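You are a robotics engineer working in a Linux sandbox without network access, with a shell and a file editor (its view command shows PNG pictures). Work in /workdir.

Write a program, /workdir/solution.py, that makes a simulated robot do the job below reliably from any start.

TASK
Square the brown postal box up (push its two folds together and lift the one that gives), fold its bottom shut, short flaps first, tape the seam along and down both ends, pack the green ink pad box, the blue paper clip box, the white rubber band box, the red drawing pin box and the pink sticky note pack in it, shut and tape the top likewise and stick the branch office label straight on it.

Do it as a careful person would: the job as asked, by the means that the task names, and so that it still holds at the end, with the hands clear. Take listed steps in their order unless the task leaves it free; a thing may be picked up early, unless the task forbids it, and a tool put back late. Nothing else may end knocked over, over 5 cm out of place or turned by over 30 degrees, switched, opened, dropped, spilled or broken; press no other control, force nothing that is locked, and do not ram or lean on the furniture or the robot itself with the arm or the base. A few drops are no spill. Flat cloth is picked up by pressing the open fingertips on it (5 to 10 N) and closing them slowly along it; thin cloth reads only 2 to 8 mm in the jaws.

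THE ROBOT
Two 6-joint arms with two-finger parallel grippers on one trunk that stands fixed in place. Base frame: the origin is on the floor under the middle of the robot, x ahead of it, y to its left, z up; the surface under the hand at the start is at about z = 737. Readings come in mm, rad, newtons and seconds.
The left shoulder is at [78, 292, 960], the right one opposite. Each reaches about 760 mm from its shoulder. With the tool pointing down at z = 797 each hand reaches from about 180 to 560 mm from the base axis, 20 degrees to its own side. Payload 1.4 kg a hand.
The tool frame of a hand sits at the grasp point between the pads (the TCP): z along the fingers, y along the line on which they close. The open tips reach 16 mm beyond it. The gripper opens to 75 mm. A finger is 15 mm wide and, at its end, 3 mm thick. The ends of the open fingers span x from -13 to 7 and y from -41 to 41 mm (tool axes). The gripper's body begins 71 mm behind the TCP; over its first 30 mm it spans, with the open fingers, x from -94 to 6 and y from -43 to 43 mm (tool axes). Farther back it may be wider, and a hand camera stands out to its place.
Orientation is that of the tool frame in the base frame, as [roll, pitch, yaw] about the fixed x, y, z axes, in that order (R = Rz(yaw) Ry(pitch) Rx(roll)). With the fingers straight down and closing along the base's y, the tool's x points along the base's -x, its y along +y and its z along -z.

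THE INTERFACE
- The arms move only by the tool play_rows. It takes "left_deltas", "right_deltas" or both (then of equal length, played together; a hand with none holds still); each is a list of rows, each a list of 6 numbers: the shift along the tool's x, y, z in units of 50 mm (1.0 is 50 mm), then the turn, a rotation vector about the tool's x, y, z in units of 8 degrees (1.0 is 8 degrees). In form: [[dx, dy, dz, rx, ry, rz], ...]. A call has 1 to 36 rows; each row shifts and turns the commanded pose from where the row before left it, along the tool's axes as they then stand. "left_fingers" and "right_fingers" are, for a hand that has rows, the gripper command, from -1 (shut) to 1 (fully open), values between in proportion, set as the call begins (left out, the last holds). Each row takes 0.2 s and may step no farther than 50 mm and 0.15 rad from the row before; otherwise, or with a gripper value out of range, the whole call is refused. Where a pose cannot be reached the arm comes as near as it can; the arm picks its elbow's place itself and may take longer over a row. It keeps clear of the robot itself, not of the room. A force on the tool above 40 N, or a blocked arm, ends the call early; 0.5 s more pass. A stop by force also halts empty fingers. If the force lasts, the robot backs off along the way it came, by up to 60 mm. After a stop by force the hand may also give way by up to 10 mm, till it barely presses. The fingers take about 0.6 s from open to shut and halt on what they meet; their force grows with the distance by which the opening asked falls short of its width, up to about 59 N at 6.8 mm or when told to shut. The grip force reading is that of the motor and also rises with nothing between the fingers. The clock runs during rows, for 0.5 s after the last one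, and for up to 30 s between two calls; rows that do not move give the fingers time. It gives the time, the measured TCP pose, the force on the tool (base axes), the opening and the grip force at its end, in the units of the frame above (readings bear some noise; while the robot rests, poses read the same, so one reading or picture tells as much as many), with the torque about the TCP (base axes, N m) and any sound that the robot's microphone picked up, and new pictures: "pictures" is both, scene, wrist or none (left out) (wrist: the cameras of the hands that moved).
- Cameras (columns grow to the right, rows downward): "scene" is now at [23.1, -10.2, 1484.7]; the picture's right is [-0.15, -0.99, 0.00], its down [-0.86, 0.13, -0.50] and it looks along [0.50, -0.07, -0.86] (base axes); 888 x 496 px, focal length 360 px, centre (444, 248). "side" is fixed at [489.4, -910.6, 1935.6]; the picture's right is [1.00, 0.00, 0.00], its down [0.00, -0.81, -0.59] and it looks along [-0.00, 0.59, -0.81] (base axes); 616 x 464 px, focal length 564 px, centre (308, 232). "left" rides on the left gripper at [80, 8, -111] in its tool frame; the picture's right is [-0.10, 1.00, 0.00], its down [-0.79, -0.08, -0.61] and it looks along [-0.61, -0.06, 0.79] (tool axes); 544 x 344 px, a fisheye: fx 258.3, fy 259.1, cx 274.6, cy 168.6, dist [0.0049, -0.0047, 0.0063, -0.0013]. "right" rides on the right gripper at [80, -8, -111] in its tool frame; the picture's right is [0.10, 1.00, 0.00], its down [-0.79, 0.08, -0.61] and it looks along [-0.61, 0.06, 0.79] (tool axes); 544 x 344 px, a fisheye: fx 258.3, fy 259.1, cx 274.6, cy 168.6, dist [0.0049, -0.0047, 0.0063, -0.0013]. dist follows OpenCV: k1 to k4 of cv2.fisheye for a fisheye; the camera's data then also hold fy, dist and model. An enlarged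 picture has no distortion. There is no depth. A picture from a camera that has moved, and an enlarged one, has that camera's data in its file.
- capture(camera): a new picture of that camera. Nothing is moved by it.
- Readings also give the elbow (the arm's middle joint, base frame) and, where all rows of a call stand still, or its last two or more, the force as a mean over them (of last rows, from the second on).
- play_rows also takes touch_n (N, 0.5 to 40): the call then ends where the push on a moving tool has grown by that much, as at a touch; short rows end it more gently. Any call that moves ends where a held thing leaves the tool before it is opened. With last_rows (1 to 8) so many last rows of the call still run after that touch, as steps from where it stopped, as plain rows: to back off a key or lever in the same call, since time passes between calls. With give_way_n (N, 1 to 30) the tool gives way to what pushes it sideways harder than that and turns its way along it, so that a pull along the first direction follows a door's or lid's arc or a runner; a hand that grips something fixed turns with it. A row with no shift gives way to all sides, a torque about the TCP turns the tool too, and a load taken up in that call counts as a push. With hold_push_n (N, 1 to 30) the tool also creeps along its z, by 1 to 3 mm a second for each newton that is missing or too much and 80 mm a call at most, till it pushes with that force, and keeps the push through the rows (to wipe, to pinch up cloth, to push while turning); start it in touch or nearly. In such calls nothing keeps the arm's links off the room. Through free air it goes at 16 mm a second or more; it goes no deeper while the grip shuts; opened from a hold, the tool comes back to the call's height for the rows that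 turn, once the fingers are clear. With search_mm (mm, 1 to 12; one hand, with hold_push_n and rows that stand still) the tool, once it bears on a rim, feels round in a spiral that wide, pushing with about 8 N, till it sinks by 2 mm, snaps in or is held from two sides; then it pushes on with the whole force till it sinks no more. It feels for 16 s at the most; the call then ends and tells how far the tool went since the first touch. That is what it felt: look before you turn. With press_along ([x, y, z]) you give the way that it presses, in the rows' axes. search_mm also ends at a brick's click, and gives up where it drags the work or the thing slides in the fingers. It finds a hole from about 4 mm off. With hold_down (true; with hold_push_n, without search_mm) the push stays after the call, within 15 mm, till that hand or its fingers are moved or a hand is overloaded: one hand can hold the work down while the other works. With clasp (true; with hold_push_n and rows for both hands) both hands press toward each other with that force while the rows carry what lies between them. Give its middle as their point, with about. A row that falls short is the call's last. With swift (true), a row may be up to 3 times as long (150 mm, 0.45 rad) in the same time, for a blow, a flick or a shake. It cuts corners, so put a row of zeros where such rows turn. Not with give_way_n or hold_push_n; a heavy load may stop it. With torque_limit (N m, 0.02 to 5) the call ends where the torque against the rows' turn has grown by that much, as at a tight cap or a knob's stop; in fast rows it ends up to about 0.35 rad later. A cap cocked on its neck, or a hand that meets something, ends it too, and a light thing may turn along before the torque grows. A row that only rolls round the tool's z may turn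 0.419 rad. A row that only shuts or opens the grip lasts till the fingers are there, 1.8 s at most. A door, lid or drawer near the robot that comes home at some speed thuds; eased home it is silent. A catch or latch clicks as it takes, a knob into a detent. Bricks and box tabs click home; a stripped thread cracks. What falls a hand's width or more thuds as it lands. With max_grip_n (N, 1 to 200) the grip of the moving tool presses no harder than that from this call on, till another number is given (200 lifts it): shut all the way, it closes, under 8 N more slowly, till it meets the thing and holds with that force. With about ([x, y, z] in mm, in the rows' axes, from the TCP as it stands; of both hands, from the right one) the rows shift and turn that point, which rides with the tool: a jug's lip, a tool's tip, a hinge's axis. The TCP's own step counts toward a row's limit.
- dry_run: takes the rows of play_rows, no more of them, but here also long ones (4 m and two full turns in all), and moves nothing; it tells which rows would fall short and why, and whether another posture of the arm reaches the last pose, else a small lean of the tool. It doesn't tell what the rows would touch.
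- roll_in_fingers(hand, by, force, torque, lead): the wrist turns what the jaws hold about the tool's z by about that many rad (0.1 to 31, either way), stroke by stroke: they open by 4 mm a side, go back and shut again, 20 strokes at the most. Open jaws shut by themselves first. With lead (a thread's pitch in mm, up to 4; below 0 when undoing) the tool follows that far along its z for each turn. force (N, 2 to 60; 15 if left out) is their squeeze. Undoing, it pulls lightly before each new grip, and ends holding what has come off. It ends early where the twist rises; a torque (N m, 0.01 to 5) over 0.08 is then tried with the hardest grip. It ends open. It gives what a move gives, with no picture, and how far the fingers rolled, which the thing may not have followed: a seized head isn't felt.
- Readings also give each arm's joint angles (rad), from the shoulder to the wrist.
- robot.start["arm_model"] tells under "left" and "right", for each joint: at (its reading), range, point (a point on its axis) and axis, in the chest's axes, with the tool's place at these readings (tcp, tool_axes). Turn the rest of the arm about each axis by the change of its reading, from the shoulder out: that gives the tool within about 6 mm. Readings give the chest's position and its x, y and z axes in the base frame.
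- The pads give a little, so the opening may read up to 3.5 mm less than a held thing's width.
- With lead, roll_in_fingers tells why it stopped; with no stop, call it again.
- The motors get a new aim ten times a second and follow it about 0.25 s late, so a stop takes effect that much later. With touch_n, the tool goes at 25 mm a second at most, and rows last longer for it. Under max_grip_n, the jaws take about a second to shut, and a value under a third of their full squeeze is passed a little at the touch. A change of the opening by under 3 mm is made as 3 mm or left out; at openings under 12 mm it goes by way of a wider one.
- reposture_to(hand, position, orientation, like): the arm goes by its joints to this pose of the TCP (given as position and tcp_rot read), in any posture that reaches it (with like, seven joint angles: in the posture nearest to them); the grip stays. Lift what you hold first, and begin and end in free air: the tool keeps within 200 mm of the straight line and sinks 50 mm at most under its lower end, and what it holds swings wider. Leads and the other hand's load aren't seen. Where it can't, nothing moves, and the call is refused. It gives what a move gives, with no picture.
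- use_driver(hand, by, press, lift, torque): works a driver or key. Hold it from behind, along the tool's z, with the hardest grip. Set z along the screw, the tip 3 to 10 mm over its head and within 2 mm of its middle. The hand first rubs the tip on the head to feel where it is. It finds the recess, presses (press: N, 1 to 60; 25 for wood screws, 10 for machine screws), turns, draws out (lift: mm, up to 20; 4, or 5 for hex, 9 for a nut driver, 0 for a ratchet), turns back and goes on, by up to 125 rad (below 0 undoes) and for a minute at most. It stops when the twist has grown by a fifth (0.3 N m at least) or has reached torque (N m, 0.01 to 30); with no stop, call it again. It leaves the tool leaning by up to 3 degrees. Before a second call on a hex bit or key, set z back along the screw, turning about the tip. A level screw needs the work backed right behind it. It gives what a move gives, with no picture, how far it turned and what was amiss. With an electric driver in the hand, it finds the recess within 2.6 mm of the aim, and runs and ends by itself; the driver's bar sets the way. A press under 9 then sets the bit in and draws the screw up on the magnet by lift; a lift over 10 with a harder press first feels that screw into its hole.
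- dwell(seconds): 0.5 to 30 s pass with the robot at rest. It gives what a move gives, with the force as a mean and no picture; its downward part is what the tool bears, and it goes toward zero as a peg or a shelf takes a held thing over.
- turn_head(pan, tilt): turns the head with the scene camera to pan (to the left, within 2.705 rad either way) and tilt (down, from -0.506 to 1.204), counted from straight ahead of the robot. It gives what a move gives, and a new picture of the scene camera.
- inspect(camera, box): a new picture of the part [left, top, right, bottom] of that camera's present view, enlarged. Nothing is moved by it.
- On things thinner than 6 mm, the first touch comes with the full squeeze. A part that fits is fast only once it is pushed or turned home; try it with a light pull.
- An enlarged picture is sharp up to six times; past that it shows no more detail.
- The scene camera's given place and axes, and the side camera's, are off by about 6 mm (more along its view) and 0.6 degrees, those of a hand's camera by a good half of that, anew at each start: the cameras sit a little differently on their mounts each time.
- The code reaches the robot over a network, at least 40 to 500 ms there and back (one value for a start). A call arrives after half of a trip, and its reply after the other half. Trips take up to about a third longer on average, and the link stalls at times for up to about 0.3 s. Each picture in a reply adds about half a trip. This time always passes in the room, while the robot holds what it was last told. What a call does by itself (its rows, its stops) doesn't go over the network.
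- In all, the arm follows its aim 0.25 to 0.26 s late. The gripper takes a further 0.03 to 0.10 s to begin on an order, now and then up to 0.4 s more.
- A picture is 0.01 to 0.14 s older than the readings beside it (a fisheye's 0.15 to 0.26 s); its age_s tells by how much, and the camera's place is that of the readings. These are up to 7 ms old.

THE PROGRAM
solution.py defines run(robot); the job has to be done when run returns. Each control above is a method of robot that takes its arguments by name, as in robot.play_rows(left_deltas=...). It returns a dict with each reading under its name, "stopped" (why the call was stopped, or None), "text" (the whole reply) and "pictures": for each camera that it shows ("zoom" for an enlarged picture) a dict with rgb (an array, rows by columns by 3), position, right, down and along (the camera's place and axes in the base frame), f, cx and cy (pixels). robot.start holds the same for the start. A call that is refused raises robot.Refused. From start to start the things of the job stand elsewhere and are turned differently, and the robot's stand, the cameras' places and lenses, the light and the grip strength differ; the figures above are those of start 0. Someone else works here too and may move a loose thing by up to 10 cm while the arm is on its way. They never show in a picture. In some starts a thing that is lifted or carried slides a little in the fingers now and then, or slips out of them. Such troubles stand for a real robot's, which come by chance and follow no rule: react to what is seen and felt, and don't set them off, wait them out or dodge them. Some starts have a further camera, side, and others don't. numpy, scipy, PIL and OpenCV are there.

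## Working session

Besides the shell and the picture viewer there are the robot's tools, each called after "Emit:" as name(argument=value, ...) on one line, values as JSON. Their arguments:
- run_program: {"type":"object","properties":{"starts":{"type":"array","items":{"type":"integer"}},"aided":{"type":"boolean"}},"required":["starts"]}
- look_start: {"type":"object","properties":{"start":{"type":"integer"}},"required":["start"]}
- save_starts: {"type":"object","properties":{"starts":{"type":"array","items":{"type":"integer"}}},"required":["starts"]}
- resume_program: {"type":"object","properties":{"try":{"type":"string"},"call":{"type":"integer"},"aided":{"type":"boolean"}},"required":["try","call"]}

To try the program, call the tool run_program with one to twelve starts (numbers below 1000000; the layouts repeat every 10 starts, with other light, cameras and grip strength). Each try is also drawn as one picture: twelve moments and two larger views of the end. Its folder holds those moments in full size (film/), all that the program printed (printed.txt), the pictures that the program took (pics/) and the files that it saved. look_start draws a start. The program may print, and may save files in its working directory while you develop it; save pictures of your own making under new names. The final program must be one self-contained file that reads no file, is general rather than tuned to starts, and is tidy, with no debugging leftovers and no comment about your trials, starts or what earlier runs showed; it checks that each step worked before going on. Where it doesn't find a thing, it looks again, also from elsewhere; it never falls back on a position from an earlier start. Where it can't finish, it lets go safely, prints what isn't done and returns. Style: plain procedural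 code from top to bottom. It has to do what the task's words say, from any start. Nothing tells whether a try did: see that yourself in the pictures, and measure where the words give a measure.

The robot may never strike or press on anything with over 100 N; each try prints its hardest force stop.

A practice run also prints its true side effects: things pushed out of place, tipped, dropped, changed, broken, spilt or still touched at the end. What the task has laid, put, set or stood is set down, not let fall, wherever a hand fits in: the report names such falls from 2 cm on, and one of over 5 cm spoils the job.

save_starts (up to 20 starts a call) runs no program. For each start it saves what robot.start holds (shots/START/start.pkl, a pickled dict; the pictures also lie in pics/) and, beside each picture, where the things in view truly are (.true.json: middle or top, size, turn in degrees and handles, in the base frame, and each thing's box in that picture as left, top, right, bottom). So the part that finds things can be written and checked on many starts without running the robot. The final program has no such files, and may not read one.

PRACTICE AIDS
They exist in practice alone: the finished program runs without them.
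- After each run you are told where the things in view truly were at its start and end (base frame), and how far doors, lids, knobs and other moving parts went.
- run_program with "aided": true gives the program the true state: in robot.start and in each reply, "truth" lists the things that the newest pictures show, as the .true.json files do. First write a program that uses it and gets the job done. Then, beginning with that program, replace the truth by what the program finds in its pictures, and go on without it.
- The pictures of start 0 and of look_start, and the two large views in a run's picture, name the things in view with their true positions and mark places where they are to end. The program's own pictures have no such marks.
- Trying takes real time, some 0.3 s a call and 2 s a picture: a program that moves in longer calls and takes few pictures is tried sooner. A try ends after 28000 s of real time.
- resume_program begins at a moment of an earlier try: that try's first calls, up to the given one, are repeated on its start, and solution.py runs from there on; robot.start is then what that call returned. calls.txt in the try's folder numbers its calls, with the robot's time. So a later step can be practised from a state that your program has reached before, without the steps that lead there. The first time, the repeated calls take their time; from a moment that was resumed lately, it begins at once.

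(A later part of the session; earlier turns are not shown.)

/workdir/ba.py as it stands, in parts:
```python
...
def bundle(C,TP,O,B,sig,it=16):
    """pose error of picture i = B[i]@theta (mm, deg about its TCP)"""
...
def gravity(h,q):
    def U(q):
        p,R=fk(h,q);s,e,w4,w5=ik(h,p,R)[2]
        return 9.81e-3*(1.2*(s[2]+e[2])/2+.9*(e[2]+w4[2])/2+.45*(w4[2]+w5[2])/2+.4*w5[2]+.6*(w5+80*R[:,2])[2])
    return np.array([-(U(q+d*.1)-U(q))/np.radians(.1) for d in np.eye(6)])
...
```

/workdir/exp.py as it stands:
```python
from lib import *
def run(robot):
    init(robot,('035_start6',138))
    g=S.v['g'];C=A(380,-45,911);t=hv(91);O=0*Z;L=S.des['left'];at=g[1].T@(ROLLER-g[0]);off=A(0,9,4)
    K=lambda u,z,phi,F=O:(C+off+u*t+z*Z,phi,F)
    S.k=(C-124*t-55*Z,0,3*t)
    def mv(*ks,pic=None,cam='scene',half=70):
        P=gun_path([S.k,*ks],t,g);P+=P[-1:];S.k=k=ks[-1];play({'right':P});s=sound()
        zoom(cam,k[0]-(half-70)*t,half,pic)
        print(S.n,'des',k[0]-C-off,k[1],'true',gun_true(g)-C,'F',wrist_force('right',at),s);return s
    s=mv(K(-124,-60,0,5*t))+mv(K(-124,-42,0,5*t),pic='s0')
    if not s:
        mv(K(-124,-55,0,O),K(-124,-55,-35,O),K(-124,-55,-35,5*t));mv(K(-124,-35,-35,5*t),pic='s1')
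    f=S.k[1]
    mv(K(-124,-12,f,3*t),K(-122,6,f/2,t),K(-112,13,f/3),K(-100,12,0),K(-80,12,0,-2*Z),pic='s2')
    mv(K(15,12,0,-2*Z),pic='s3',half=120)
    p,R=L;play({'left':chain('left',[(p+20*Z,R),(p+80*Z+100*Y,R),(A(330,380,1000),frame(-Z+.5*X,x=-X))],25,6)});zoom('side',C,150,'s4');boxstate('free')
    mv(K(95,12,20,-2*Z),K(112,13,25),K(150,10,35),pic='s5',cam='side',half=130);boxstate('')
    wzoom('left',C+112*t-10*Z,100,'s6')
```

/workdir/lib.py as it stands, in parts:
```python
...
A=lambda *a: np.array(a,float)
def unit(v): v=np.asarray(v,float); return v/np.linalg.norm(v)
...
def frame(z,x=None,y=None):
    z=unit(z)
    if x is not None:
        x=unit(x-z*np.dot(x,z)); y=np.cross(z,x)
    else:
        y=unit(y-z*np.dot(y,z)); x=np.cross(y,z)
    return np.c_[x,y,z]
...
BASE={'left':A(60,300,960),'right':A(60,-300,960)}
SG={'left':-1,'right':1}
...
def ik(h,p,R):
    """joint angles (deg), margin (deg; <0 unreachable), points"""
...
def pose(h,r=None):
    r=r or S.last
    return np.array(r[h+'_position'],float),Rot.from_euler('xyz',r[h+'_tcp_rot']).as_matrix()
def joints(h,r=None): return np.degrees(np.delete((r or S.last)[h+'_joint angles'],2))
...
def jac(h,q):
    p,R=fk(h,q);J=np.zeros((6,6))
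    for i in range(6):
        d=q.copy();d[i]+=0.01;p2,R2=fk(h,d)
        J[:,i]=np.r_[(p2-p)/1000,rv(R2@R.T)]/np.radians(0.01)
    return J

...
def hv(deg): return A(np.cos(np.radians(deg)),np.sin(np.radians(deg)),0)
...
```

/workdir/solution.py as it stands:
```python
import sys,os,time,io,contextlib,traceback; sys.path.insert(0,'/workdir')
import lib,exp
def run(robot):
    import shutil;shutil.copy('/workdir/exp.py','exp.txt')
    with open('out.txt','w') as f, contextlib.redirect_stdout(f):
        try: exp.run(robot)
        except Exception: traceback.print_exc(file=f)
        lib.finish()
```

```bash
cd /workdir; cat > ba2.py <<'E'
from ba import *
np.set_printoptions(precision=2)
def frames(h,p,R):
    q,_,(s,e,w4,w5)=ik(h,p,R);n=np.cross(Z,hv(SG[h]*q[0]));d4=unit(w5-w4)
    return [(BASE[h],np.eye(3)),(s,frame(Z,y=n)),(e,frame(e-s,y=n)),(w4,frame(w4-e,y=n)),(w5,frame(d4,y=n)),(w5,frame(R[:,2],x=np.cross(n,d4)))]
def twist(p,o,F): return np.block([[F,np.cross(F.T,p-o).T*np.pi/180],[0*F,F]])
for s in(6,16,3):
    D=pickle.load(open(f'runs/004_start{s}/D.pkl','rb'));O=np.load(f'v/obs{s}.npy');I=[(h,i) for h in BASE for i in range(16)]
    C=[pickle.load(open(f'runs/004_start{s}/w{i}{h}.pkl','rb')) for h,i in I];TP=np.array([pose(h,D[3*i+2][2])[0] for h,i in I])
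    for model in('omgb','omgt','omgr','omgk','omgd','omgkdbtr'):
        Bs=[]
        for k,(h,i) in enumerate(I):
            r=D[3*i+2][2];q=joints(h,r);p,R=pose(h,r);J=jac(h,q)*A(17.45,17.45,17.45,1,1,1)[:,None];T=[twist(p,*f) for f in frames(h,p,R)];g=gravity(h,q)
            q0=joints(h,D[3*i-1][2]) if i else q
            parts=dict(o=J,m=twist(p,C[k]['position'],R),g=J*g,b=T[0],t=np.hstack([t[:,:3] for t in T[1:]]),r=np.hstack([t[:,3:] for t in T[1:]]),k=J*np.tanh(g/.03),d=J*np.clip(q-q0,-1,1))
            b=np.hstack([parts[m] for m in model]);Bs.append(np.hstack([b,0*b] if h=='left' else[0*b,b]))
        SS=dict(o=[3]*6,m=[3,3,3,.5,.5,.5],g=[1]*6,b=[3,3,3,.5,.5,.5],t=[1.5]*15,r=[.4]*15,k=[.3]*6,d=[.3]*6)
        sig=np.tile(np.hstack([SS[m] for m in model]),2)
        th,sd,P,en=bundle(C,TP,O,np.array(Bs),sig);print(s,model,'med %.2f'%np.median(en),end='; ')
    print()
    for a in th.reshape(2,-1): print(a[:18],'\n  ',a[18:36])
E
python3 ba2.py
```

```text
6 omgb med 0.46; 6 omgt med 0.43; 6 omgr med 0.42; 6 omgk med 0.44; 6 omgd med 0.32; 6 omgkdbtr med 0.30; 
[ 0.03 -0.66  2.18 -0.2  -2.43 -2.99  3.77 -0.66  0.79  0.34 -0.08  0.13  0.    0.11 -0.03  0.78  0.76  0.  ] 
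   [ 0.   -0.01  0.02  0.16  0.11  0.   -0.17 -0.04  0.02  0.03 -0.07 -0.08 -0.65  0.74  2.81 -0.47  0.06  0.17]
[ 0.4   0.54  0.69  2.27 -1.04  0.32  0.82  6.45 -1.86  0.51 -0.39 -0.94  0.    0.06 -0.2   1.2   2.02  0.  ] 
   [ 0.    0.01  0.01 -0.05 -0.1   0.   -0.16 -0.1  -0.03 -0.07 -0.07 -0.11  0.66 -0.73 -2.82 -0.35 -0.06 -0.36]
16 omgb med 0.45; 16 omgt med 0.44; 16 omgr med 0.40; 16 omgk med 0.42; 16 omgd med 0.31; 16 omgkdbtr med 0.28; 
[-0.39 -0.93  3.52  0.85 -2.16 -3.04 -0.62 -1.17 -1.88  0.02  0.05  0.03  0.    0.14 -0.24  0.91  0.07  0.  ] 
   [ 0.   -0.01  0.04  0.13  0.24  0.   -0.19 -0.08  0.01  0.02 -0.05 -0.08 -1.72 -0.56  2.05 -0.27  0.01  0.03]
[ 1.2   0.35 -0.49  1.58 -0.84 -0.89 -2.87  2.95  2.49  0.17  0.26 -0.14  0.    0.09  0.11  0.62  1.55  0.  ] 
   [ 0.    0.   -0.    0.07 -0.06  0.   -0.19 -0.03  0.05 -0.03 -0.08 -0.11  1.72  0.55 -2.05 -0.33 -0.01 -0.53]
3 omgb med 0.41; 3 omgt med 0.37; 3 omgr med 0.36; 3 omgk med 0.40; 3 omgd med 0.33; 3 omgkdbtr med 0.28; 
[ 0.41  0.07  1.06 -2.24  1.5  -0.14 -0.63 -3.93  1.97  0.06 -0.25 -0.36  0.    0.08 -0.13  0.61  0.63  0.  ] 
   [ 0.    0.    0.01  0.18  0.25  0.   -0.19 -0.04 -0.    0.   -0.03 -0.08 -0.22 -0.39  2.35 -0.26 -0.08 -0.36]
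[-1.18  1.   -0.51 -0.09 -0.94  1.69 -3.97  2.9   0.08 -0.01 -0.02 -0.33  0.    0.02 -0.03  0.3   1.63  0.  ] 
   [ 0.    0.01 -0.01  0.07 -0.07  0.   -0.18 -0.04  0.   -0.   -0.06 -0.08  0.22  0.4  -2.34 -0.42  0.08  0.29]
```

```bash
cd /workdir
cat > an8.py <<'E'
from ba import *
np.set_printoptions(precision=2)
for s in(6,16,3):
    D=pickle.load(open(f'runs/004_start{s}/D.pkl','rb'))
    for h in BASE:
        E=[];T=[];G=[];Sg=[];E0=[]
        for i in range(1,16):
            _,cmd,r=D[3*i+2];q=joints(h,r);E.append(ik(h,*cmd[h])[0]-q);E0.append(ik(h,*cmd[h])[0]-joints(h,D[3*i][2]));T.append(-jac(h,q).T@np.r_[r[h+'_force'],r[h+'_moment']]);G.append(gravity(h,q));Sg.append(np.clip((q-joints(h,D[3*i-1][2]))/.3,-1,1))
        E,T,G,Sg,E0=map(np.array,(E,T,G,Sg,E0));o=[]
        for j in range(6):
            M=np.c_[Sg[:,j],G[:,j]];c=np.linalg.solve(M.T@M+np.diag([0,.01]),M.T@E[:,j]);o.append((*c,(E[:,j]-M@c).std(),np.polyfit(np.radians(E[:,j]),T[:,j],1)[0]))
        o=np.array(o);print(s,h[0],'FR',o[:,0],'g',o[:,1],'res',o[:,2],'kp',o[:,3].round(),'late',abs(E0-E).mean(0))
print(G.mean(0))
E
python3 an8.py; cat runs/007_start6/exp.txt runs/009_start6/exp.txt 2>/dev/null | head -40; ls -l --time-style=full-iso runs/004_start*/D.pkl runs/004_start*/solution.py | awk '{print $7,$9}'
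```

```text
6 l FR [0.23 0.79 0.68 0.51 0.59 0.62] g [ 0.    0.05 -0.1  -0.17 -0.52  0.  ] res [0.16 0.69 0.55 0.54 0.11 0.16] kp [  8. -11.  52. -15.   3.   3.] late [0.1  0.1  0.15 0.81 0.9  0.94]
6 r FR [0.32 1.   0.67 0.51 0.78 0.53] g [ 0.   -0.   -0.04  0.45 -1.04  0.  ] res [0.17 0.28 0.52 0.43 0.07 0.32] kp [ -3. -14.  59. -20.   3.   2.] late [0.06 0.13 0.27 0.64 0.85 0.5 ]
16 l FR [0.29 0.89 0.78 0.51 0.57 0.55] g [ 0.    0.03 -0.08  0.18 -0.6   0.  ] res [0.12 0.63 0.56 0.46 0.15 0.12] kp [ 20. -10.  47. -23.  -1.   5.] late [0.05 0.06 0.14 0.71 0.86 0.89]
16 r FR [0.27 1.13 0.85 0.58 0.72 0.46] g [ 0.   -0.01 -0.05  0.13 -1.49  0.  ] res [0.15 0.18 0.55 0.47 0.12 0.3 ] kp [ 24. -13.  48. -17.   2.   4.] late [0.09 0.13 0.25 0.46 0.77 0.58]
3 l FR [0.4  0.83 0.8  0.5  0.68 0.55] g [ 0.    0.05 -0.08  0.02  0.    0.  ] res [0.15 0.7  0.45 0.44 0.13 0.12] kp [ 10. -12.  50. -22.   0.   5.] late [0.06 0.11 0.12 0.73 0.71 0.88]
3 r FR [0.32 1.05 0.89 0.39 0.69 0.47] g [ 0.    0.01 -0.1   0.06 -0.96  0.  ] res [0.14 0.28 0.48 0.39 0.11 0.32] kp [ 27. -12.  47. -22.   0.   3.] late [0.08 0.06 0.18 0.6  0.75 0.42]
[ 0.    7.32  4.65  0.05 -0.    0.  ]
from lib import *
def run(robot):
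    init(robot,('005_start6',5))
    tz=742;u=rot(Z,-87)@X;w=np.cross(Z,u)   # u to the right, w away
    L=A(453,29,tz)-110*u-15*u;P=L+220*u
    S.v.update(L=L,P=P,u=u,w=w)
    RL=frame(-Z*np.cos(.55)+u*np.sin(.55),x=-w);RR=frame(-Z*np.cos(.4)-u*np.sin(.4),x=-w)
    go(5,left=tip(L-4*u-5*Z,RL),right=tip(P+150*u-5*Z,RR));show('touch')
    press(right=-4*Z);show('table',['right']);z0=pose('right')[0][2]-S.des['right'][0][2]-5
    press(right=0*Z)
    for dz in (3,5,7,9,11):
        go(5,right=tip(P+156*u+(z0+dz)*Z,RR));settle('right');go(2,right=tip(P+150*u+(z0+dz)*Z,RR));show(f'h{dz}',['right'])
        press(left=22*u-2*Z,right=-22*u);show('sq')
        go(3,right=tip(P+150*u+(z0+dz+15)*Z,RR));show('lift',['right'])
        r=robot.inspect(camera='right',box=[200,80,350,175]);S.n+=1;note(r);Image.fromarray(r['pictures']['zoom']['rgb']).save(f'h{dz}_w.png');boxstate('')
        if S.T['back wall']['now']<175: look('open',P);break
        go(5,right=tip(P+150*u+(z0+dz)*Z,RR))
        press(left=-2*Z,right=0*u)
from lib import *
def run(robot):
    init(robot,('008_start6',46))
    L,P,u,w=[S.v[k] for k in 'LPuw']
    def at(a,r=0):
        t=.4+.4*min(a,90)/90;RR=frame(-Z*np.cos(t)-u*np.sin(t),x=-w)
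        return tip(P+3*Z+(150+r)*(u*np.cos(np.radians(a))+Z*np.sin(np.radians(a))),RR)
    robot.dwell(seconds=30);S.n+=1
    play({'right':[at(a,-3) for a in np.linspace(90,20,12)[1:]]},bias={'right':np.zeros(6)});look('back',P+50*Z,cams=['scene'])
    play({'right':[at(a,-8) for a in np.linspace(20,90,12)[1:]]});look('again',P+50*Z,cams=['scene'])
    press(right=-6*Z-2*u);show('p')
    p,R=S.des['left'];go(left=(p-70*u+60*Z,R),bias={'left':np.zeros(6)});look('free',P+50*Z,cams=['scene'])
    a0=90
    for a1 in (110,130):
        play({'right':[at(a,-8) for a in np.linspace(a0,a1,8)[1:]]});show(f'arc{a1}',['right']);look(f'c{a1}',P+50*Z,cams=['scene']);a0=a1
    play({'right':[at(a,0) for a in np.linspace(a0,50,12)[1:]]},bias={'right':np.zeros(6)});look('back2',P+50*Z,cams=['scene'])
21:50:06.659994022 runs/004_start16/D.pkl
21:49:06.681049327 runs/004_start16/solution.py
21:50:08.882178379 runs/004_start3/D.pkl
21:49:06.393491274 runs/004_start3/solution.py
21:49:59.736539554 runs/004_start6/D.pkl
21:49:06.968331350 runs/004_start6/solution.py
```

```bash
cd /workdir; ls; cat lib.py
```

```text
__pycache__
an1.py
an2.py
an3.py
an4.py
an5.py
an6.py
an7.py
an8.py
ba.py
ba2.py
cal.py
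exp.py
last.sh
lib.py
mock.py
mont.py
pics
runs
shots
solution.py
start0
v
wrapper.py
import numpy as np, json, pickle
from scipy.spatial.transform import Rotation as Rot
from PIL import Image
np.set_printoptions(precision=1,suppress=True,linewidth=200)
A=lambda *a: np.array(a,float)
def unit(v): v=np.asarray(v,float); return v/np.linalg.norm(v)
def rot(axis,deg): return Rot.from_rotvec(unit(axis)*np.radians(deg)).as_matrix()
def rv(R): return Rot.from_matrix(R).as_rotvec()
X,Y,Z=np.eye(3)
def frame(z,x=None,y=None):
    z=unit(z)
    if x is not None:
        x=unit(x-z*np.dot(x,z)); y=np.cross(z,x)
    else:
        y=unit(y-z*np.dot(y,z)); x=np.cross(y,z)
    return np.c_[x,y,z]
DOWN=frame(-Z,x=-X)
BASE={'left':A(60,300,960),'right':A(60,-300,960)}
SG={'left':-1,'right':1}
LO=A(-148,-88,2,-88,2,-118);HI=A(173,118,175,88,178,118)
def ik(h,p,R):
    """joint angles (deg), margin (deg; <0 unreachable), points"""
    w5=p-R@A(44,0,166.3); d=w5-BASE[h]
    az=np.arctan2(d[1],d[0]); r=A(np.cos(az),np.sin(az),0); n=np.cross(Z,r)
    z=R[:,2]; d4=z-n*(z@n); d4/=np.linalg.norm(d4)+1e-12
    w4=w5-74*d4; s=BASE[h]+20*r; e=w4-s; a,b=e@r,e[2]; L=np.hypot(a,b)
    c=(L*L-264**2-252.2**2)/(2*264*252.2); bend=np.arccos(np.clip(c,-1,1))
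    up=np.arctan2(b,a)+np.arctan2(252.2*np.sin(bend),264+252.2*np.cos(bend))
    q2=90-np.degrees(up); q3=np.degrees(bend)+13.76
    el=np.degrees(np.arctan2(d4[2],d4@r)); q4=(90-q2-q3-el+180)%360-180
    a5=np.cross(n,d4)
    t5=np.degrees(np.arctan2(np.cross(d4,z)@a5,d4@z))
    q6=np.degrees(np.arctan2(np.cross(a5,R[:,0])@z,a5@R[:,0]))
    q=A(SG[h]*np.degrees(az),q2,q3,q4,90+SG[h]*t5,SG[h]*q6)
    m=min((q-LO).min(),(HI-q).min(),(512-L)/2)
    return q,m,(s,s+264*(np.cos(up)*r+np.sin(up)*Z),w4,w5)
def fk(h,q):
    az=np.radians(SG[h]*q[0]); r=A(np.cos(az),np.sin(az),0); n=np.cross(Z,r)
    dr=lambda e: np.cos(np.radians(e))*r+np.sin(np.radians(e))*Z
    d4=dr(90-q[1]-q[2]-q[3])
    w5=BASE[h]+20*r+264*dr(90-q[1])+252.2*dr(90-q[1]-q[2]+13.76)+74*d4
    a5=np.cross(n,d4); z=rot(a5,SG[h]*(q[4]-90))@d4; x=rot(z,SG[h]*q[5])@a5
    R=np.c_[x,np.cross(z,x),z]
    return w5+R@A(44,0,166.3),R
class S: pass
def pose(h,r=None):
    r=r or S.last
    return np.array(r[h+'_position'],float),Rot.from_euler('xyz',r[h+'_tcp_rot']).as_matrix()
def joints(h,r=None): return np.degrees(np.delete((r or S.last)[h+'_joint angles'],2))
def init(robot,cmd=None):
    S.robot=robot;S.last=robot.start;S.n=0;S.T={}
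    S.cmd=cmd or {h:pose(h) for h in BASE}
    note(robot.start)
def note(r):
    for t in r.get('truth',[]) or []: S.T[t['name'].replace('brown postal box ','')]=t
def steps(a,b,mm,deg):
    return int(np.ceil(max(np.linalg.norm(b[0]-a[0])/mm,np.degrees(np.linalg.norm(rv(a[1].T@b[1])))/deg,1e-6)))
def interp(a,b,n):
    w=rv(a[1].T@b[1])
    return [(a[0]+(b[0]-a[0])*k/n,a[1]@Rot.from_rotvec(w*k/n).as_matrix()) for k in range(1,n+1)]
def play(paths,**kw):
    n=len(next(iter(paths.values())))
    for i in range(0,n,36):
        a=dict(kw)
        for h,P in paths.items():
            c=S.cmd[h];rows=[]
            for p,R in P[i:i+36]:
                rows.append([float(v) for v in np.r_[c[1].T@(p-c[0])/50,np.degrees(rv(c[1].T@R))/8]]);c=(p,R)
            a[h+'_deltas']=rows;S.cmd[h]=c
        S.last=S.robot.play_rows(**a);S.n+=1;note(S.last)
        if S.last['stopped']:
            print('STOPPED',S.last['stopped']);break
    return S.last
def go(mm=30,deg=7,hold=0,left=None,right=None,**kw):
    T={h:t for h,t in (('left',left),('right',right)) if t is not None}
    n=max(steps(S.cmd[h],t,mm,deg) for h,t in T.items())
    return play({h:interp(S.cmd[h],t,n)+[t]*hold for h,t in T.items()},**kw)
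def show(tag,hs=('left','right')):
    for h in hs:
        p,R=pose(h);c=S.cmd[h]
        print(tag,h[0],'t',S.last['time_s'],'p',p,'dp',p-c[0],'dr',np.degrees(rv(R@c[1].T)),'F',S.last[h+'_force'],'gap',S.last[h+'_finger_gap'])
def project(c,P):
    d=np.atleast_2d(P)-c['position'];x,y,z=d@c['right'],d@c['down'],d@c['along']
    if c.get('model')=='fisheye':
        r=np.hypot(x,y)+1e-9;t=np.arctan2(r,z);k=c['dist'];t=t*(1+k[0]*t**2+k[1]*t**4+k[2]*t**6+k[3]*t**8)
        return np.c_[c['cx']+c['f']*t*x/r,c['cy']+c['fy']*t*y/r]
    return np.c_[c['cx']+c['f']*x/z,c['cy']+c.get('fy',c['f'])*y/z]
def zoom(cam,P,half,name=None):
    c=S.cams[cam];u,v=project(c,P)[0];s=c['f']*half/((P-c['position'])@c['along']);H,W=c['rgb'].shape[:2]
    sx=min(s*W/H,W/2);s=min(s,H/2);u=np.clip(u,sx,W-sx);v=np.clip(v,s,H-s)
    r=S.robot.inspect(camera=cam,box=[int(u-sx),int(v-s),int(u+sx),int(v+s)]);S.n+=1;note(r)
    z=r['pictures']['zoom']
    if name: Image.fromarray(z['rgb']).save(name+'.png');pickle.dump(z,open(name+'.pkl','wb'))
    return z
def jac(h,q):
    p,R=fk(h,q);J=np.zeros((6,6))
    for i in range(6):
        d=q.copy();d[i]+=0.01;p2,R2=fk(h,d)
        J[:,i]=np.r_[(p2-p)/1000,rv(R2@R.T)]/np.radians(0.01)
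    return J

# ---------- friction-compensated motion ----------
import os,copy
FR=A(.3,1.05,.85,.5,.7,.55)
def init(robot,resume=None):
    S.robot=robot;S.last=robot.start;S.n=0;S.T={};S.log={};S.v={}
    if resume:
        S.n=resume[1];st=pickle.load(open(f'/workdir/runs/{resume[0]}/state.pkl','rb'));S.cams=st['cams'];S.log=st
        S.cmd,S.des,S.qd,S.sg,S.bias,S.T,S.v,S.last=copy.deepcopy(st[S.n])
    else:
        S.cams=robot.start['pictures'];S.cmd={h:pose(h) for h in BASE};S.des=dict(S.cmd)
        S.qd={h:ik(h,*S.des[h])[0] for h in BASE};S.sg={h:np.zeros(6) for h in BASE};S.bias={h:np.zeros(6) for h in BASE}
        note(robot.start)
def note(r):
    for t in r.get('truth',[]) or []: S.T[t['name'].replace('brown postal box ','')]=dict(t,n=S.n)
    S.log[S.n]=copy.deepcopy((S.cmd,S.des,S.qd,S.sg,S.bias,S.T,S.v,{k:v for k,v in S.last.items() if k!='pictures'}))
def finish():
    S.log['cams']=S.cams;pickle.dump(S.log,open('state.pkl','wb'))
    print('calls',S.n)
def play(paths,bias=None,**kw):
    n=len(next(iter(paths.values())));b0=dict(S.bias)
    for i in range(0,n,36):
        a=dict(kw)
        for h,P in paths.items():
            c=S.cmd[h];rows=[];worst=99
            for k,t in enumerate(P[i:i+36]):
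                ext=push(h,t[:2],*t[2:]) if len(t)>2 else np.zeros(6)
                t=t[:2];q,m,_=ik(h,*t)
                if S.v.get('load'+h): ext=ext+push(h,t,S.v['load'+h][0]*Z,S.v['load'+h][1])
                if m<worst: worst=m;wq=q
                d=q-S.qd[h];S.sg[h]=S.sg[h]+(np.sign(d)-S.sg[h])*np.minimum(1,abs(d)/.4);S.qd[h]=q;S.des[h]=t
                if bias and h in bias: S.bias[h]=b0[h]+(bias[h]-b0[h])*(i+k+1)/n
                p,R=fk(h,q+FR*S.sg[h]+S.bias[h]+ext)
                rows.append([float(v) for v in np.r_[c[1].T@(p-c[0])/50,np.degrees(rv(c[1].T@R))/8]]);c=(p,R)
            if worst<0: print('MARGIN',S.n+1,h,round(worst,1),wq)
            a[h+'_deltas']=rows;S.cmd[h]=c
        S.last=S.robot.play_rows(**a);S.n+=1;note(S.last)
        if S.last['stopped']:
            print('STOPPED',S.last['stopped'])
            for h in paths: resync(h)
            note(S.last);break
    return S.last
def resync(h):
    S.cmd[h]=S.des[h]=pose(h);S.qd[h]=ik(h,*S.des[h])[0];S.sg[h]=np.zeros(6);S.bias[h]=np.zeros(6)
def settle(*hs,tol=1.0,n=4):
    for _ in range(n):
        todo=[h for h in hs if np.linalg.norm(pose(h)[0]-S.des[h][0])>tol]
        if not todo: return
        for h in todo:
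            e=S.qd[h]-ik(h,*pose(h))[0];o=FR*S.sg[h]+e
            f=np.where(e*o>0,np.sign(e)*np.maximum(abs(o),.7*FR),.7*FR*np.sign(e))
            S.sg[h]=np.where(abs(e)>.07,f/FR,S.sg[h])
        play({h:[S.des[h]]*2 for h in todo})
def go(mm=30,deg=6,hold=1,left=None,right=None,**kw):
    T={h:t for h,t in (('left',left),('right',right)) if t is not None}
    n=max(steps(S.des[h],t,mm,deg) for h,t in T.items())
    return play({h:interp(S.des[h],t,n)+[t]*hold for h,t in T.items()},**kw)
def show(tag,hs=('left','right')):
    for h in hs:
        p,R=pose(h);c=S.des[h]
        print(S.n,tag,h[0],'p',p,'dp',p-c[0],'dq',joints(h)-S.qd[h],'F',S.last[h+'_force'],'gap',S.last[h+'_finger_gap'])
def boxstate(tag):
    o=''
    for n,t in S.T.items():
        if 'now' in t and t['n']>=S.n-2: o+=' '+''.join(w[0] for w in n.split())+'=%d'%t['now']
    t=S.T.get('inside',{});print(S.n,tag,'inside',t.get('top'),t.get('yaw'),o)
def look(name,P,half=200,cams=('scene','side')):
    for c in cams: zoom(c,A(*P),half,f'{name}_{c}')
    boxstate(name)
def tip(p,R,off=A(0,0,16)): return (np.asarray(p,float)-R@off,R)
KP=A(80,80,80,10,10,10)
def push(h,t,F,at=A(0,0,12),M=np.zeros(3)):
    """joint offsets that make the tool exert F at tool point `at`"""
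    F=np.asarray(F,float)
    return np.degrees(jac(h,ik(h,*t)[0]).T@np.r_[F,np.cross(t[1]@at/1000,F)+M]/KP)
def press(n=6,**kw):
    Fs={h:kw.pop(h) for h in BASE if h in kw}
    return play({h:[S.des[h]]*n for h in Fs},bias={h:push(h,S.des[h],F) for h,F in Fs.items()},**kw)
def wzoom(h,P,half,name=None):
    c=dict(S.cams[h]);p,R=pose(h)
    if 'mount' not in S.v: S.v['mount']={}
    p0,R0=pose(h,S.log[0][7])
    for k in('right','down','along'): c[k]=R@R0.T@c[k]
    c['position']=p+R@R0.T@(c['position']-p0)
    u,v=project(c,P)[0];s=c['f']*half/np.linalg.norm(P-c['position']);H,W=c['rgb'].shape[:2]
    sx=min(s*W/H,W/2);s=min(s,H/2);u=np.clip(u,sx,W-sx);v=np.clip(v,s,H-s)
    r=S.robot.inspect(camera=h,box=[int(u-sx),int(v-s),int(u+sx),int(v+s)]);S.n+=1;note(r)
    z=r['pictures']['zoom']
    if name: Image.fromarray(z['rgb']).save(name+'.png');pickle.dump(dict(z,tool=pose(h)),open(name+'.pkl','wb'))
    return z
def rectify(c,O,ex,ey,xr,yr,s=3,grid=20):
    import cv2
    xs=np.arange(xr[0],xr[1],1/s);ys=np.arange(yr[1],yr[0],-1/s);gx,gy=np.meshgrid(xs,ys)
    uv=project(c,O+gx.reshape(-1,1)*ex+gy.reshape(-1,1)*ey).reshape(*gx.shape,2).astype(np.float32)
    im=cv2.remap(c['rgb'],uv[...,0],uv[...,1],cv2.INTER_LINEAR)
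    if grid:
      for x in range(int(np.ceil(xr[0]/grid))*grid,int(xr[1]),grid):
        for y in range(int(np.ceil(yr[0]/grid))*grid,int(yr[1]),grid):
            cv2.circle(im,(int((x-xr[0])*s),int((yr[1]-y)*s)),1,(0,255,255),-1)
        cv2.putText(im,str(x),(int((x-xr[0])*s)-8,10),0,.35,(255,255,255))
      for y in range(int(np.ceil(yr[0]/grid))*grid,int(yr[1]),grid): cv2.putText(im,str(y),(0,int((yr[1]-y)*s)+3),0,.35,(255,255,255))
    return im

ROLLER=A(141.5,-50.5,0)
def hv(deg): return A(np.cos(np.radians(deg)),np.sin(np.radians(deg)),0)
def gun_grip(beta,x=-52): 
    b=np.radians(beta);return A(x,-17.7,-5),frame(A(np.sin(b),0,-np.cos(b)),x=-X)
def gun_tool(roller,t,phi,grip):
    f=np.radians(phi);xg=-Z*np.cos(f)-t*np.sin(f);zg=np.cross(Z,t);Rg=np.c_[xg,np.cross(zg,xg),zg]
    return roller+Rg@(grip[0]-ROLLER),Rg@grip[1]

def gun_path(keys,t,g,mm=6,deg=3):
    """keys: (roller centre, lean, force on the work)"""
    at=g[1].T@(ROLLER-g[0]);P=[]
    for a,b in zip(keys,keys[1:]):
        n=int(np.ceil(max(np.linalg.norm(b[0]-a[0])/mm,abs(b[1]-a[1])/deg,np.linalg.norm(b[2]-a[2])/1.5,1)))
        for k in range(1,n+1):
            c=[x+(y-x)*k/n for x,y in zip(a,b)]
            P.append((*gun_tool(c[0],t,c[1],g),c[2],at))
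    return P
def sound():
    return [l for l in S.last['text'].split('\n') if not l.startswith(('left','right','chest','time','head'))]
def rays(c,uv):
    uv=np.atleast_2d(uv).astype(float);a=(uv[:,0]-c['cx'])/c['f'];b=(uv[:,1]-c['cy'])/c.get('fy',c['f']);z=np.ones_like(a)
    if c.get('model')=='fisheye':
        d=np.hypot(a,b)+1e-9;k=c['dist'];t=d.copy()
        for _ in range(5): t=d/(1+k[0]*t**2+k[1]*t**4+k[2]*t**6+k[3]*t**8)
        a,b,z=a/d*np.sin(t),b/d*np.sin(t),np.cos(t)
    r=a[:,None]*c['right']+b[:,None]*c['down']+z[:,None]*c['along']
    return r/np.linalg.norm(r,axis=1)[:,None]
def on_plane(c,uv,z):
    r=rays(c,uv);return c['position']+r*((z-c['position'][2])/r[:,2])[:,None]
def tri(*obs):
    M=np.zeros((3,3));b=np.zeros(3)
    for c,uv in obs:
        r=rays(c,uv)[0];Pm=np.eye(3)-np.outer(r,r);M+=Pm;b+=Pm@c['position']
    return np.linalg.solve(M,b)

PARTS={'brown postal box':('centre',(0,0,-76.7)),'back wall':('centre',(0,0,76.7)),'right wall':('centre',(111.7,0,0)),'left wall':('centre',(-111.7,0,0))}
for _e,_s in (('bottom',-1),('top',1)):
    PARTS.update({f'front {_e} flap':('pivot',(0,45.5*_s,-76.7)),f'back {_e} flap':('pivot',(0,45.5*_s,76.7)),f'right {_e} flap':('pivot',(111.7,41.5*_s,0)),f'left {_e} flap':('pivot',(-111.7,41.5*_s,0))})
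def boxpose(age=2):
    """true centre and axes [u,w,n] of the squared carton"""
    k=[n for n in PARTS if n in S.T and S.T[n]['n']>=S.n-age]
    if len(k)<3: return None
    a=np.array([PARTS[n][1] for n in k],float);b=np.array([S.T[n][PARTS[n][0]] for n in k])
    R=Rot.align_vectors(b-b.mean(0),a-a.mean(0))[0].as_matrix()
    return b.mean(0)-R@a.mean(0),R
def boxstate(tag):
    o=''
    for n in sorted(S.T,key=lambda n:n.split()[::-1]):
        t=S.T[n]
        if 'now' in t and t['n']>=S.n-2 and n not in('back wall','left wall'): o+=' '+''.join(w[0] for w in n.split()[:2])+'=%d'%t['now']
    b=boxpose();print(S.n,tag,*((b[0],'yaw %.0f'%np.degrees(np.arctan2(b[1][1,0],b[1][0,0])),'w',b[1][:,1]*57.3) if b else ()),o)
cs=lambda a:np.cos(np.radians(a));sn=lambda a:np.sin(np.radians(a))
def chain(h,keys,mm=25,deg=6):
    P=[];a=S.des[h]
    for b in keys: P+=interp(a,b,steps(a,b,mm,deg));a=b
    return P
def play(paths,bias=None,**kw):
    n=len(next(iter(paths.values())));b0=dict(S.bias);rows={h:[] for h in paths};worst={h:(99,0) for h in paths}
    for k in range(n):
        T={}
        for h,P in paths.items():
            t=P[k];ext=push(h,t[:2],*t[2:]) if len(t)>2 else np.zeros(6)
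            t=t[:2];q,m,_=ik(h,*t)
            if S.v.get('load'+h): ext=ext+push(h,t,S.v['load'+h][0]*Z,S.v['load'+h][1])
            if m<worst[h][0]: worst[h]=(m,q)
            d=q-S.qd[h];S.sg[h]=S.sg[h]+(np.sign(d)-S.sg[h])*np.minimum(1,abs(d)/.4);S.qd[h]=q;S.des[h]=t
            if bias and h in bias: S.bias[h]=b0[h]+(bias[h]-b0[h])*(k+1)/n
            T[h]=fk(h,np.clip(q+FR*S.sg[h]+S.bias[h]+ext,np.maximum(LO,A(-999,-999,20,-999,-999,-999)),HI))
        m=max(steps(S.cmd[h],T[h],48,8.3) for h in T)
        for h in T:
            for p,R in interp(S.cmd[h],T[h],m):
                c=S.cmd[h];rows[h].append([float(v) for v in np.r_[c[1].T@(p-c[0])/50,np.degrees(rv(c[1].T@R))/8]]);S.cmd[h]=(p,R)
    for h in paths:
        if worst[h][0]<0: print('MARGIN',S.n+1,h,round(worst[h][0],1),worst[h][1])
    for i in range(0,len(rows[h]),36):
        S.last=S.robot.play_rows(**kw,**{h+'_deltas':rows[h][i:i+36] for h in paths});S.n+=1;note(S.last)
        if S.last['stopped']:
            print('STOPPED',S.last['stopped'])
            for h in paths: resync(h)
            note(S.last);break
    return S.last
def seebox(name,C,yaw,cam='side',half=160):
    """picture + true centre and yaw (mod 180, nearest to the guess)"""
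    look(name,C+30*Z,half,[cam]);b=boxpose()
    if not b: return C,yaw
    y=np.degrees(np.arctan2(b[1][1,0],b[1][0,0]));return b[0],yaw+(y-yaw+90)%180-90
def exerted(h,at=A(0,0,12)):
    """force the tool exerts, from the joints' lag behind their command (friction not removed)"""
    p,R=pose(h);q=joints(h);J=jac(h,q);r=R@at/1000
    Jp=J[:3]+np.cross(J[3:].T,r).T;d=ik(h,*S.cmd[h])[0]-q
    W=1/(KP*FR);return np.linalg.lstsq(Jp.T*W[:,None],KP*np.radians(d)*W,rcond=None)[0]
def wrist_force(h,at):
    """in-plane force on the work at tool point `at` from the lag of the joints, less the carried load"""
    p,R=pose(h);q=joints(h);J=jac(h,q);r=R@at/1000
    Jp=J[:3]+np.cross(J[3:].T,r).T;d=ik(h,*S.cmd[h])[0]-q-FR*S.sg[h]*.6
    if S.v.get('load'+h): d=d-push(h,(p,R),S.v['load'+h][0]*Z,S.v['load'+h][1])
    W=1/(KP*FR);return np.linalg.lstsq(np.r_[Jp.T*W[:,None],np.eye(3)/20],np.r_[KP*np.radians(d)*W,0,0,0],rcond=None)[0]
def gun_true(g):
    t=S.T['red tape gun'];R=pose('right')[1]@g[1].T
    Rg=Rot.align_vectors([A(*t['handles'][0])-t['centre'],R[:,1]*10],[A(-93.5,-17.7,0),Y*10])[0].as_matrix()
    return t['centre']+Rg@ROLLER
def roller(g):
    p,R=pose('right');return p+R@g[1].T@(ROLLER-g[0])
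def jchain(h,keys,deg=5):
    P=[];a=S.qd[h]
    for k in keys:
        b=ik(h,*k)[0] if len(k)==2 else A(*k);n=int(np.ceil(np.max(abs(b-a)*A(1.2,1,1,.8,.8,.6))/deg))
        P+=[fk(h,a+(b-a)*i/n) for i in range(1,n+1)];a=b
    return P
```

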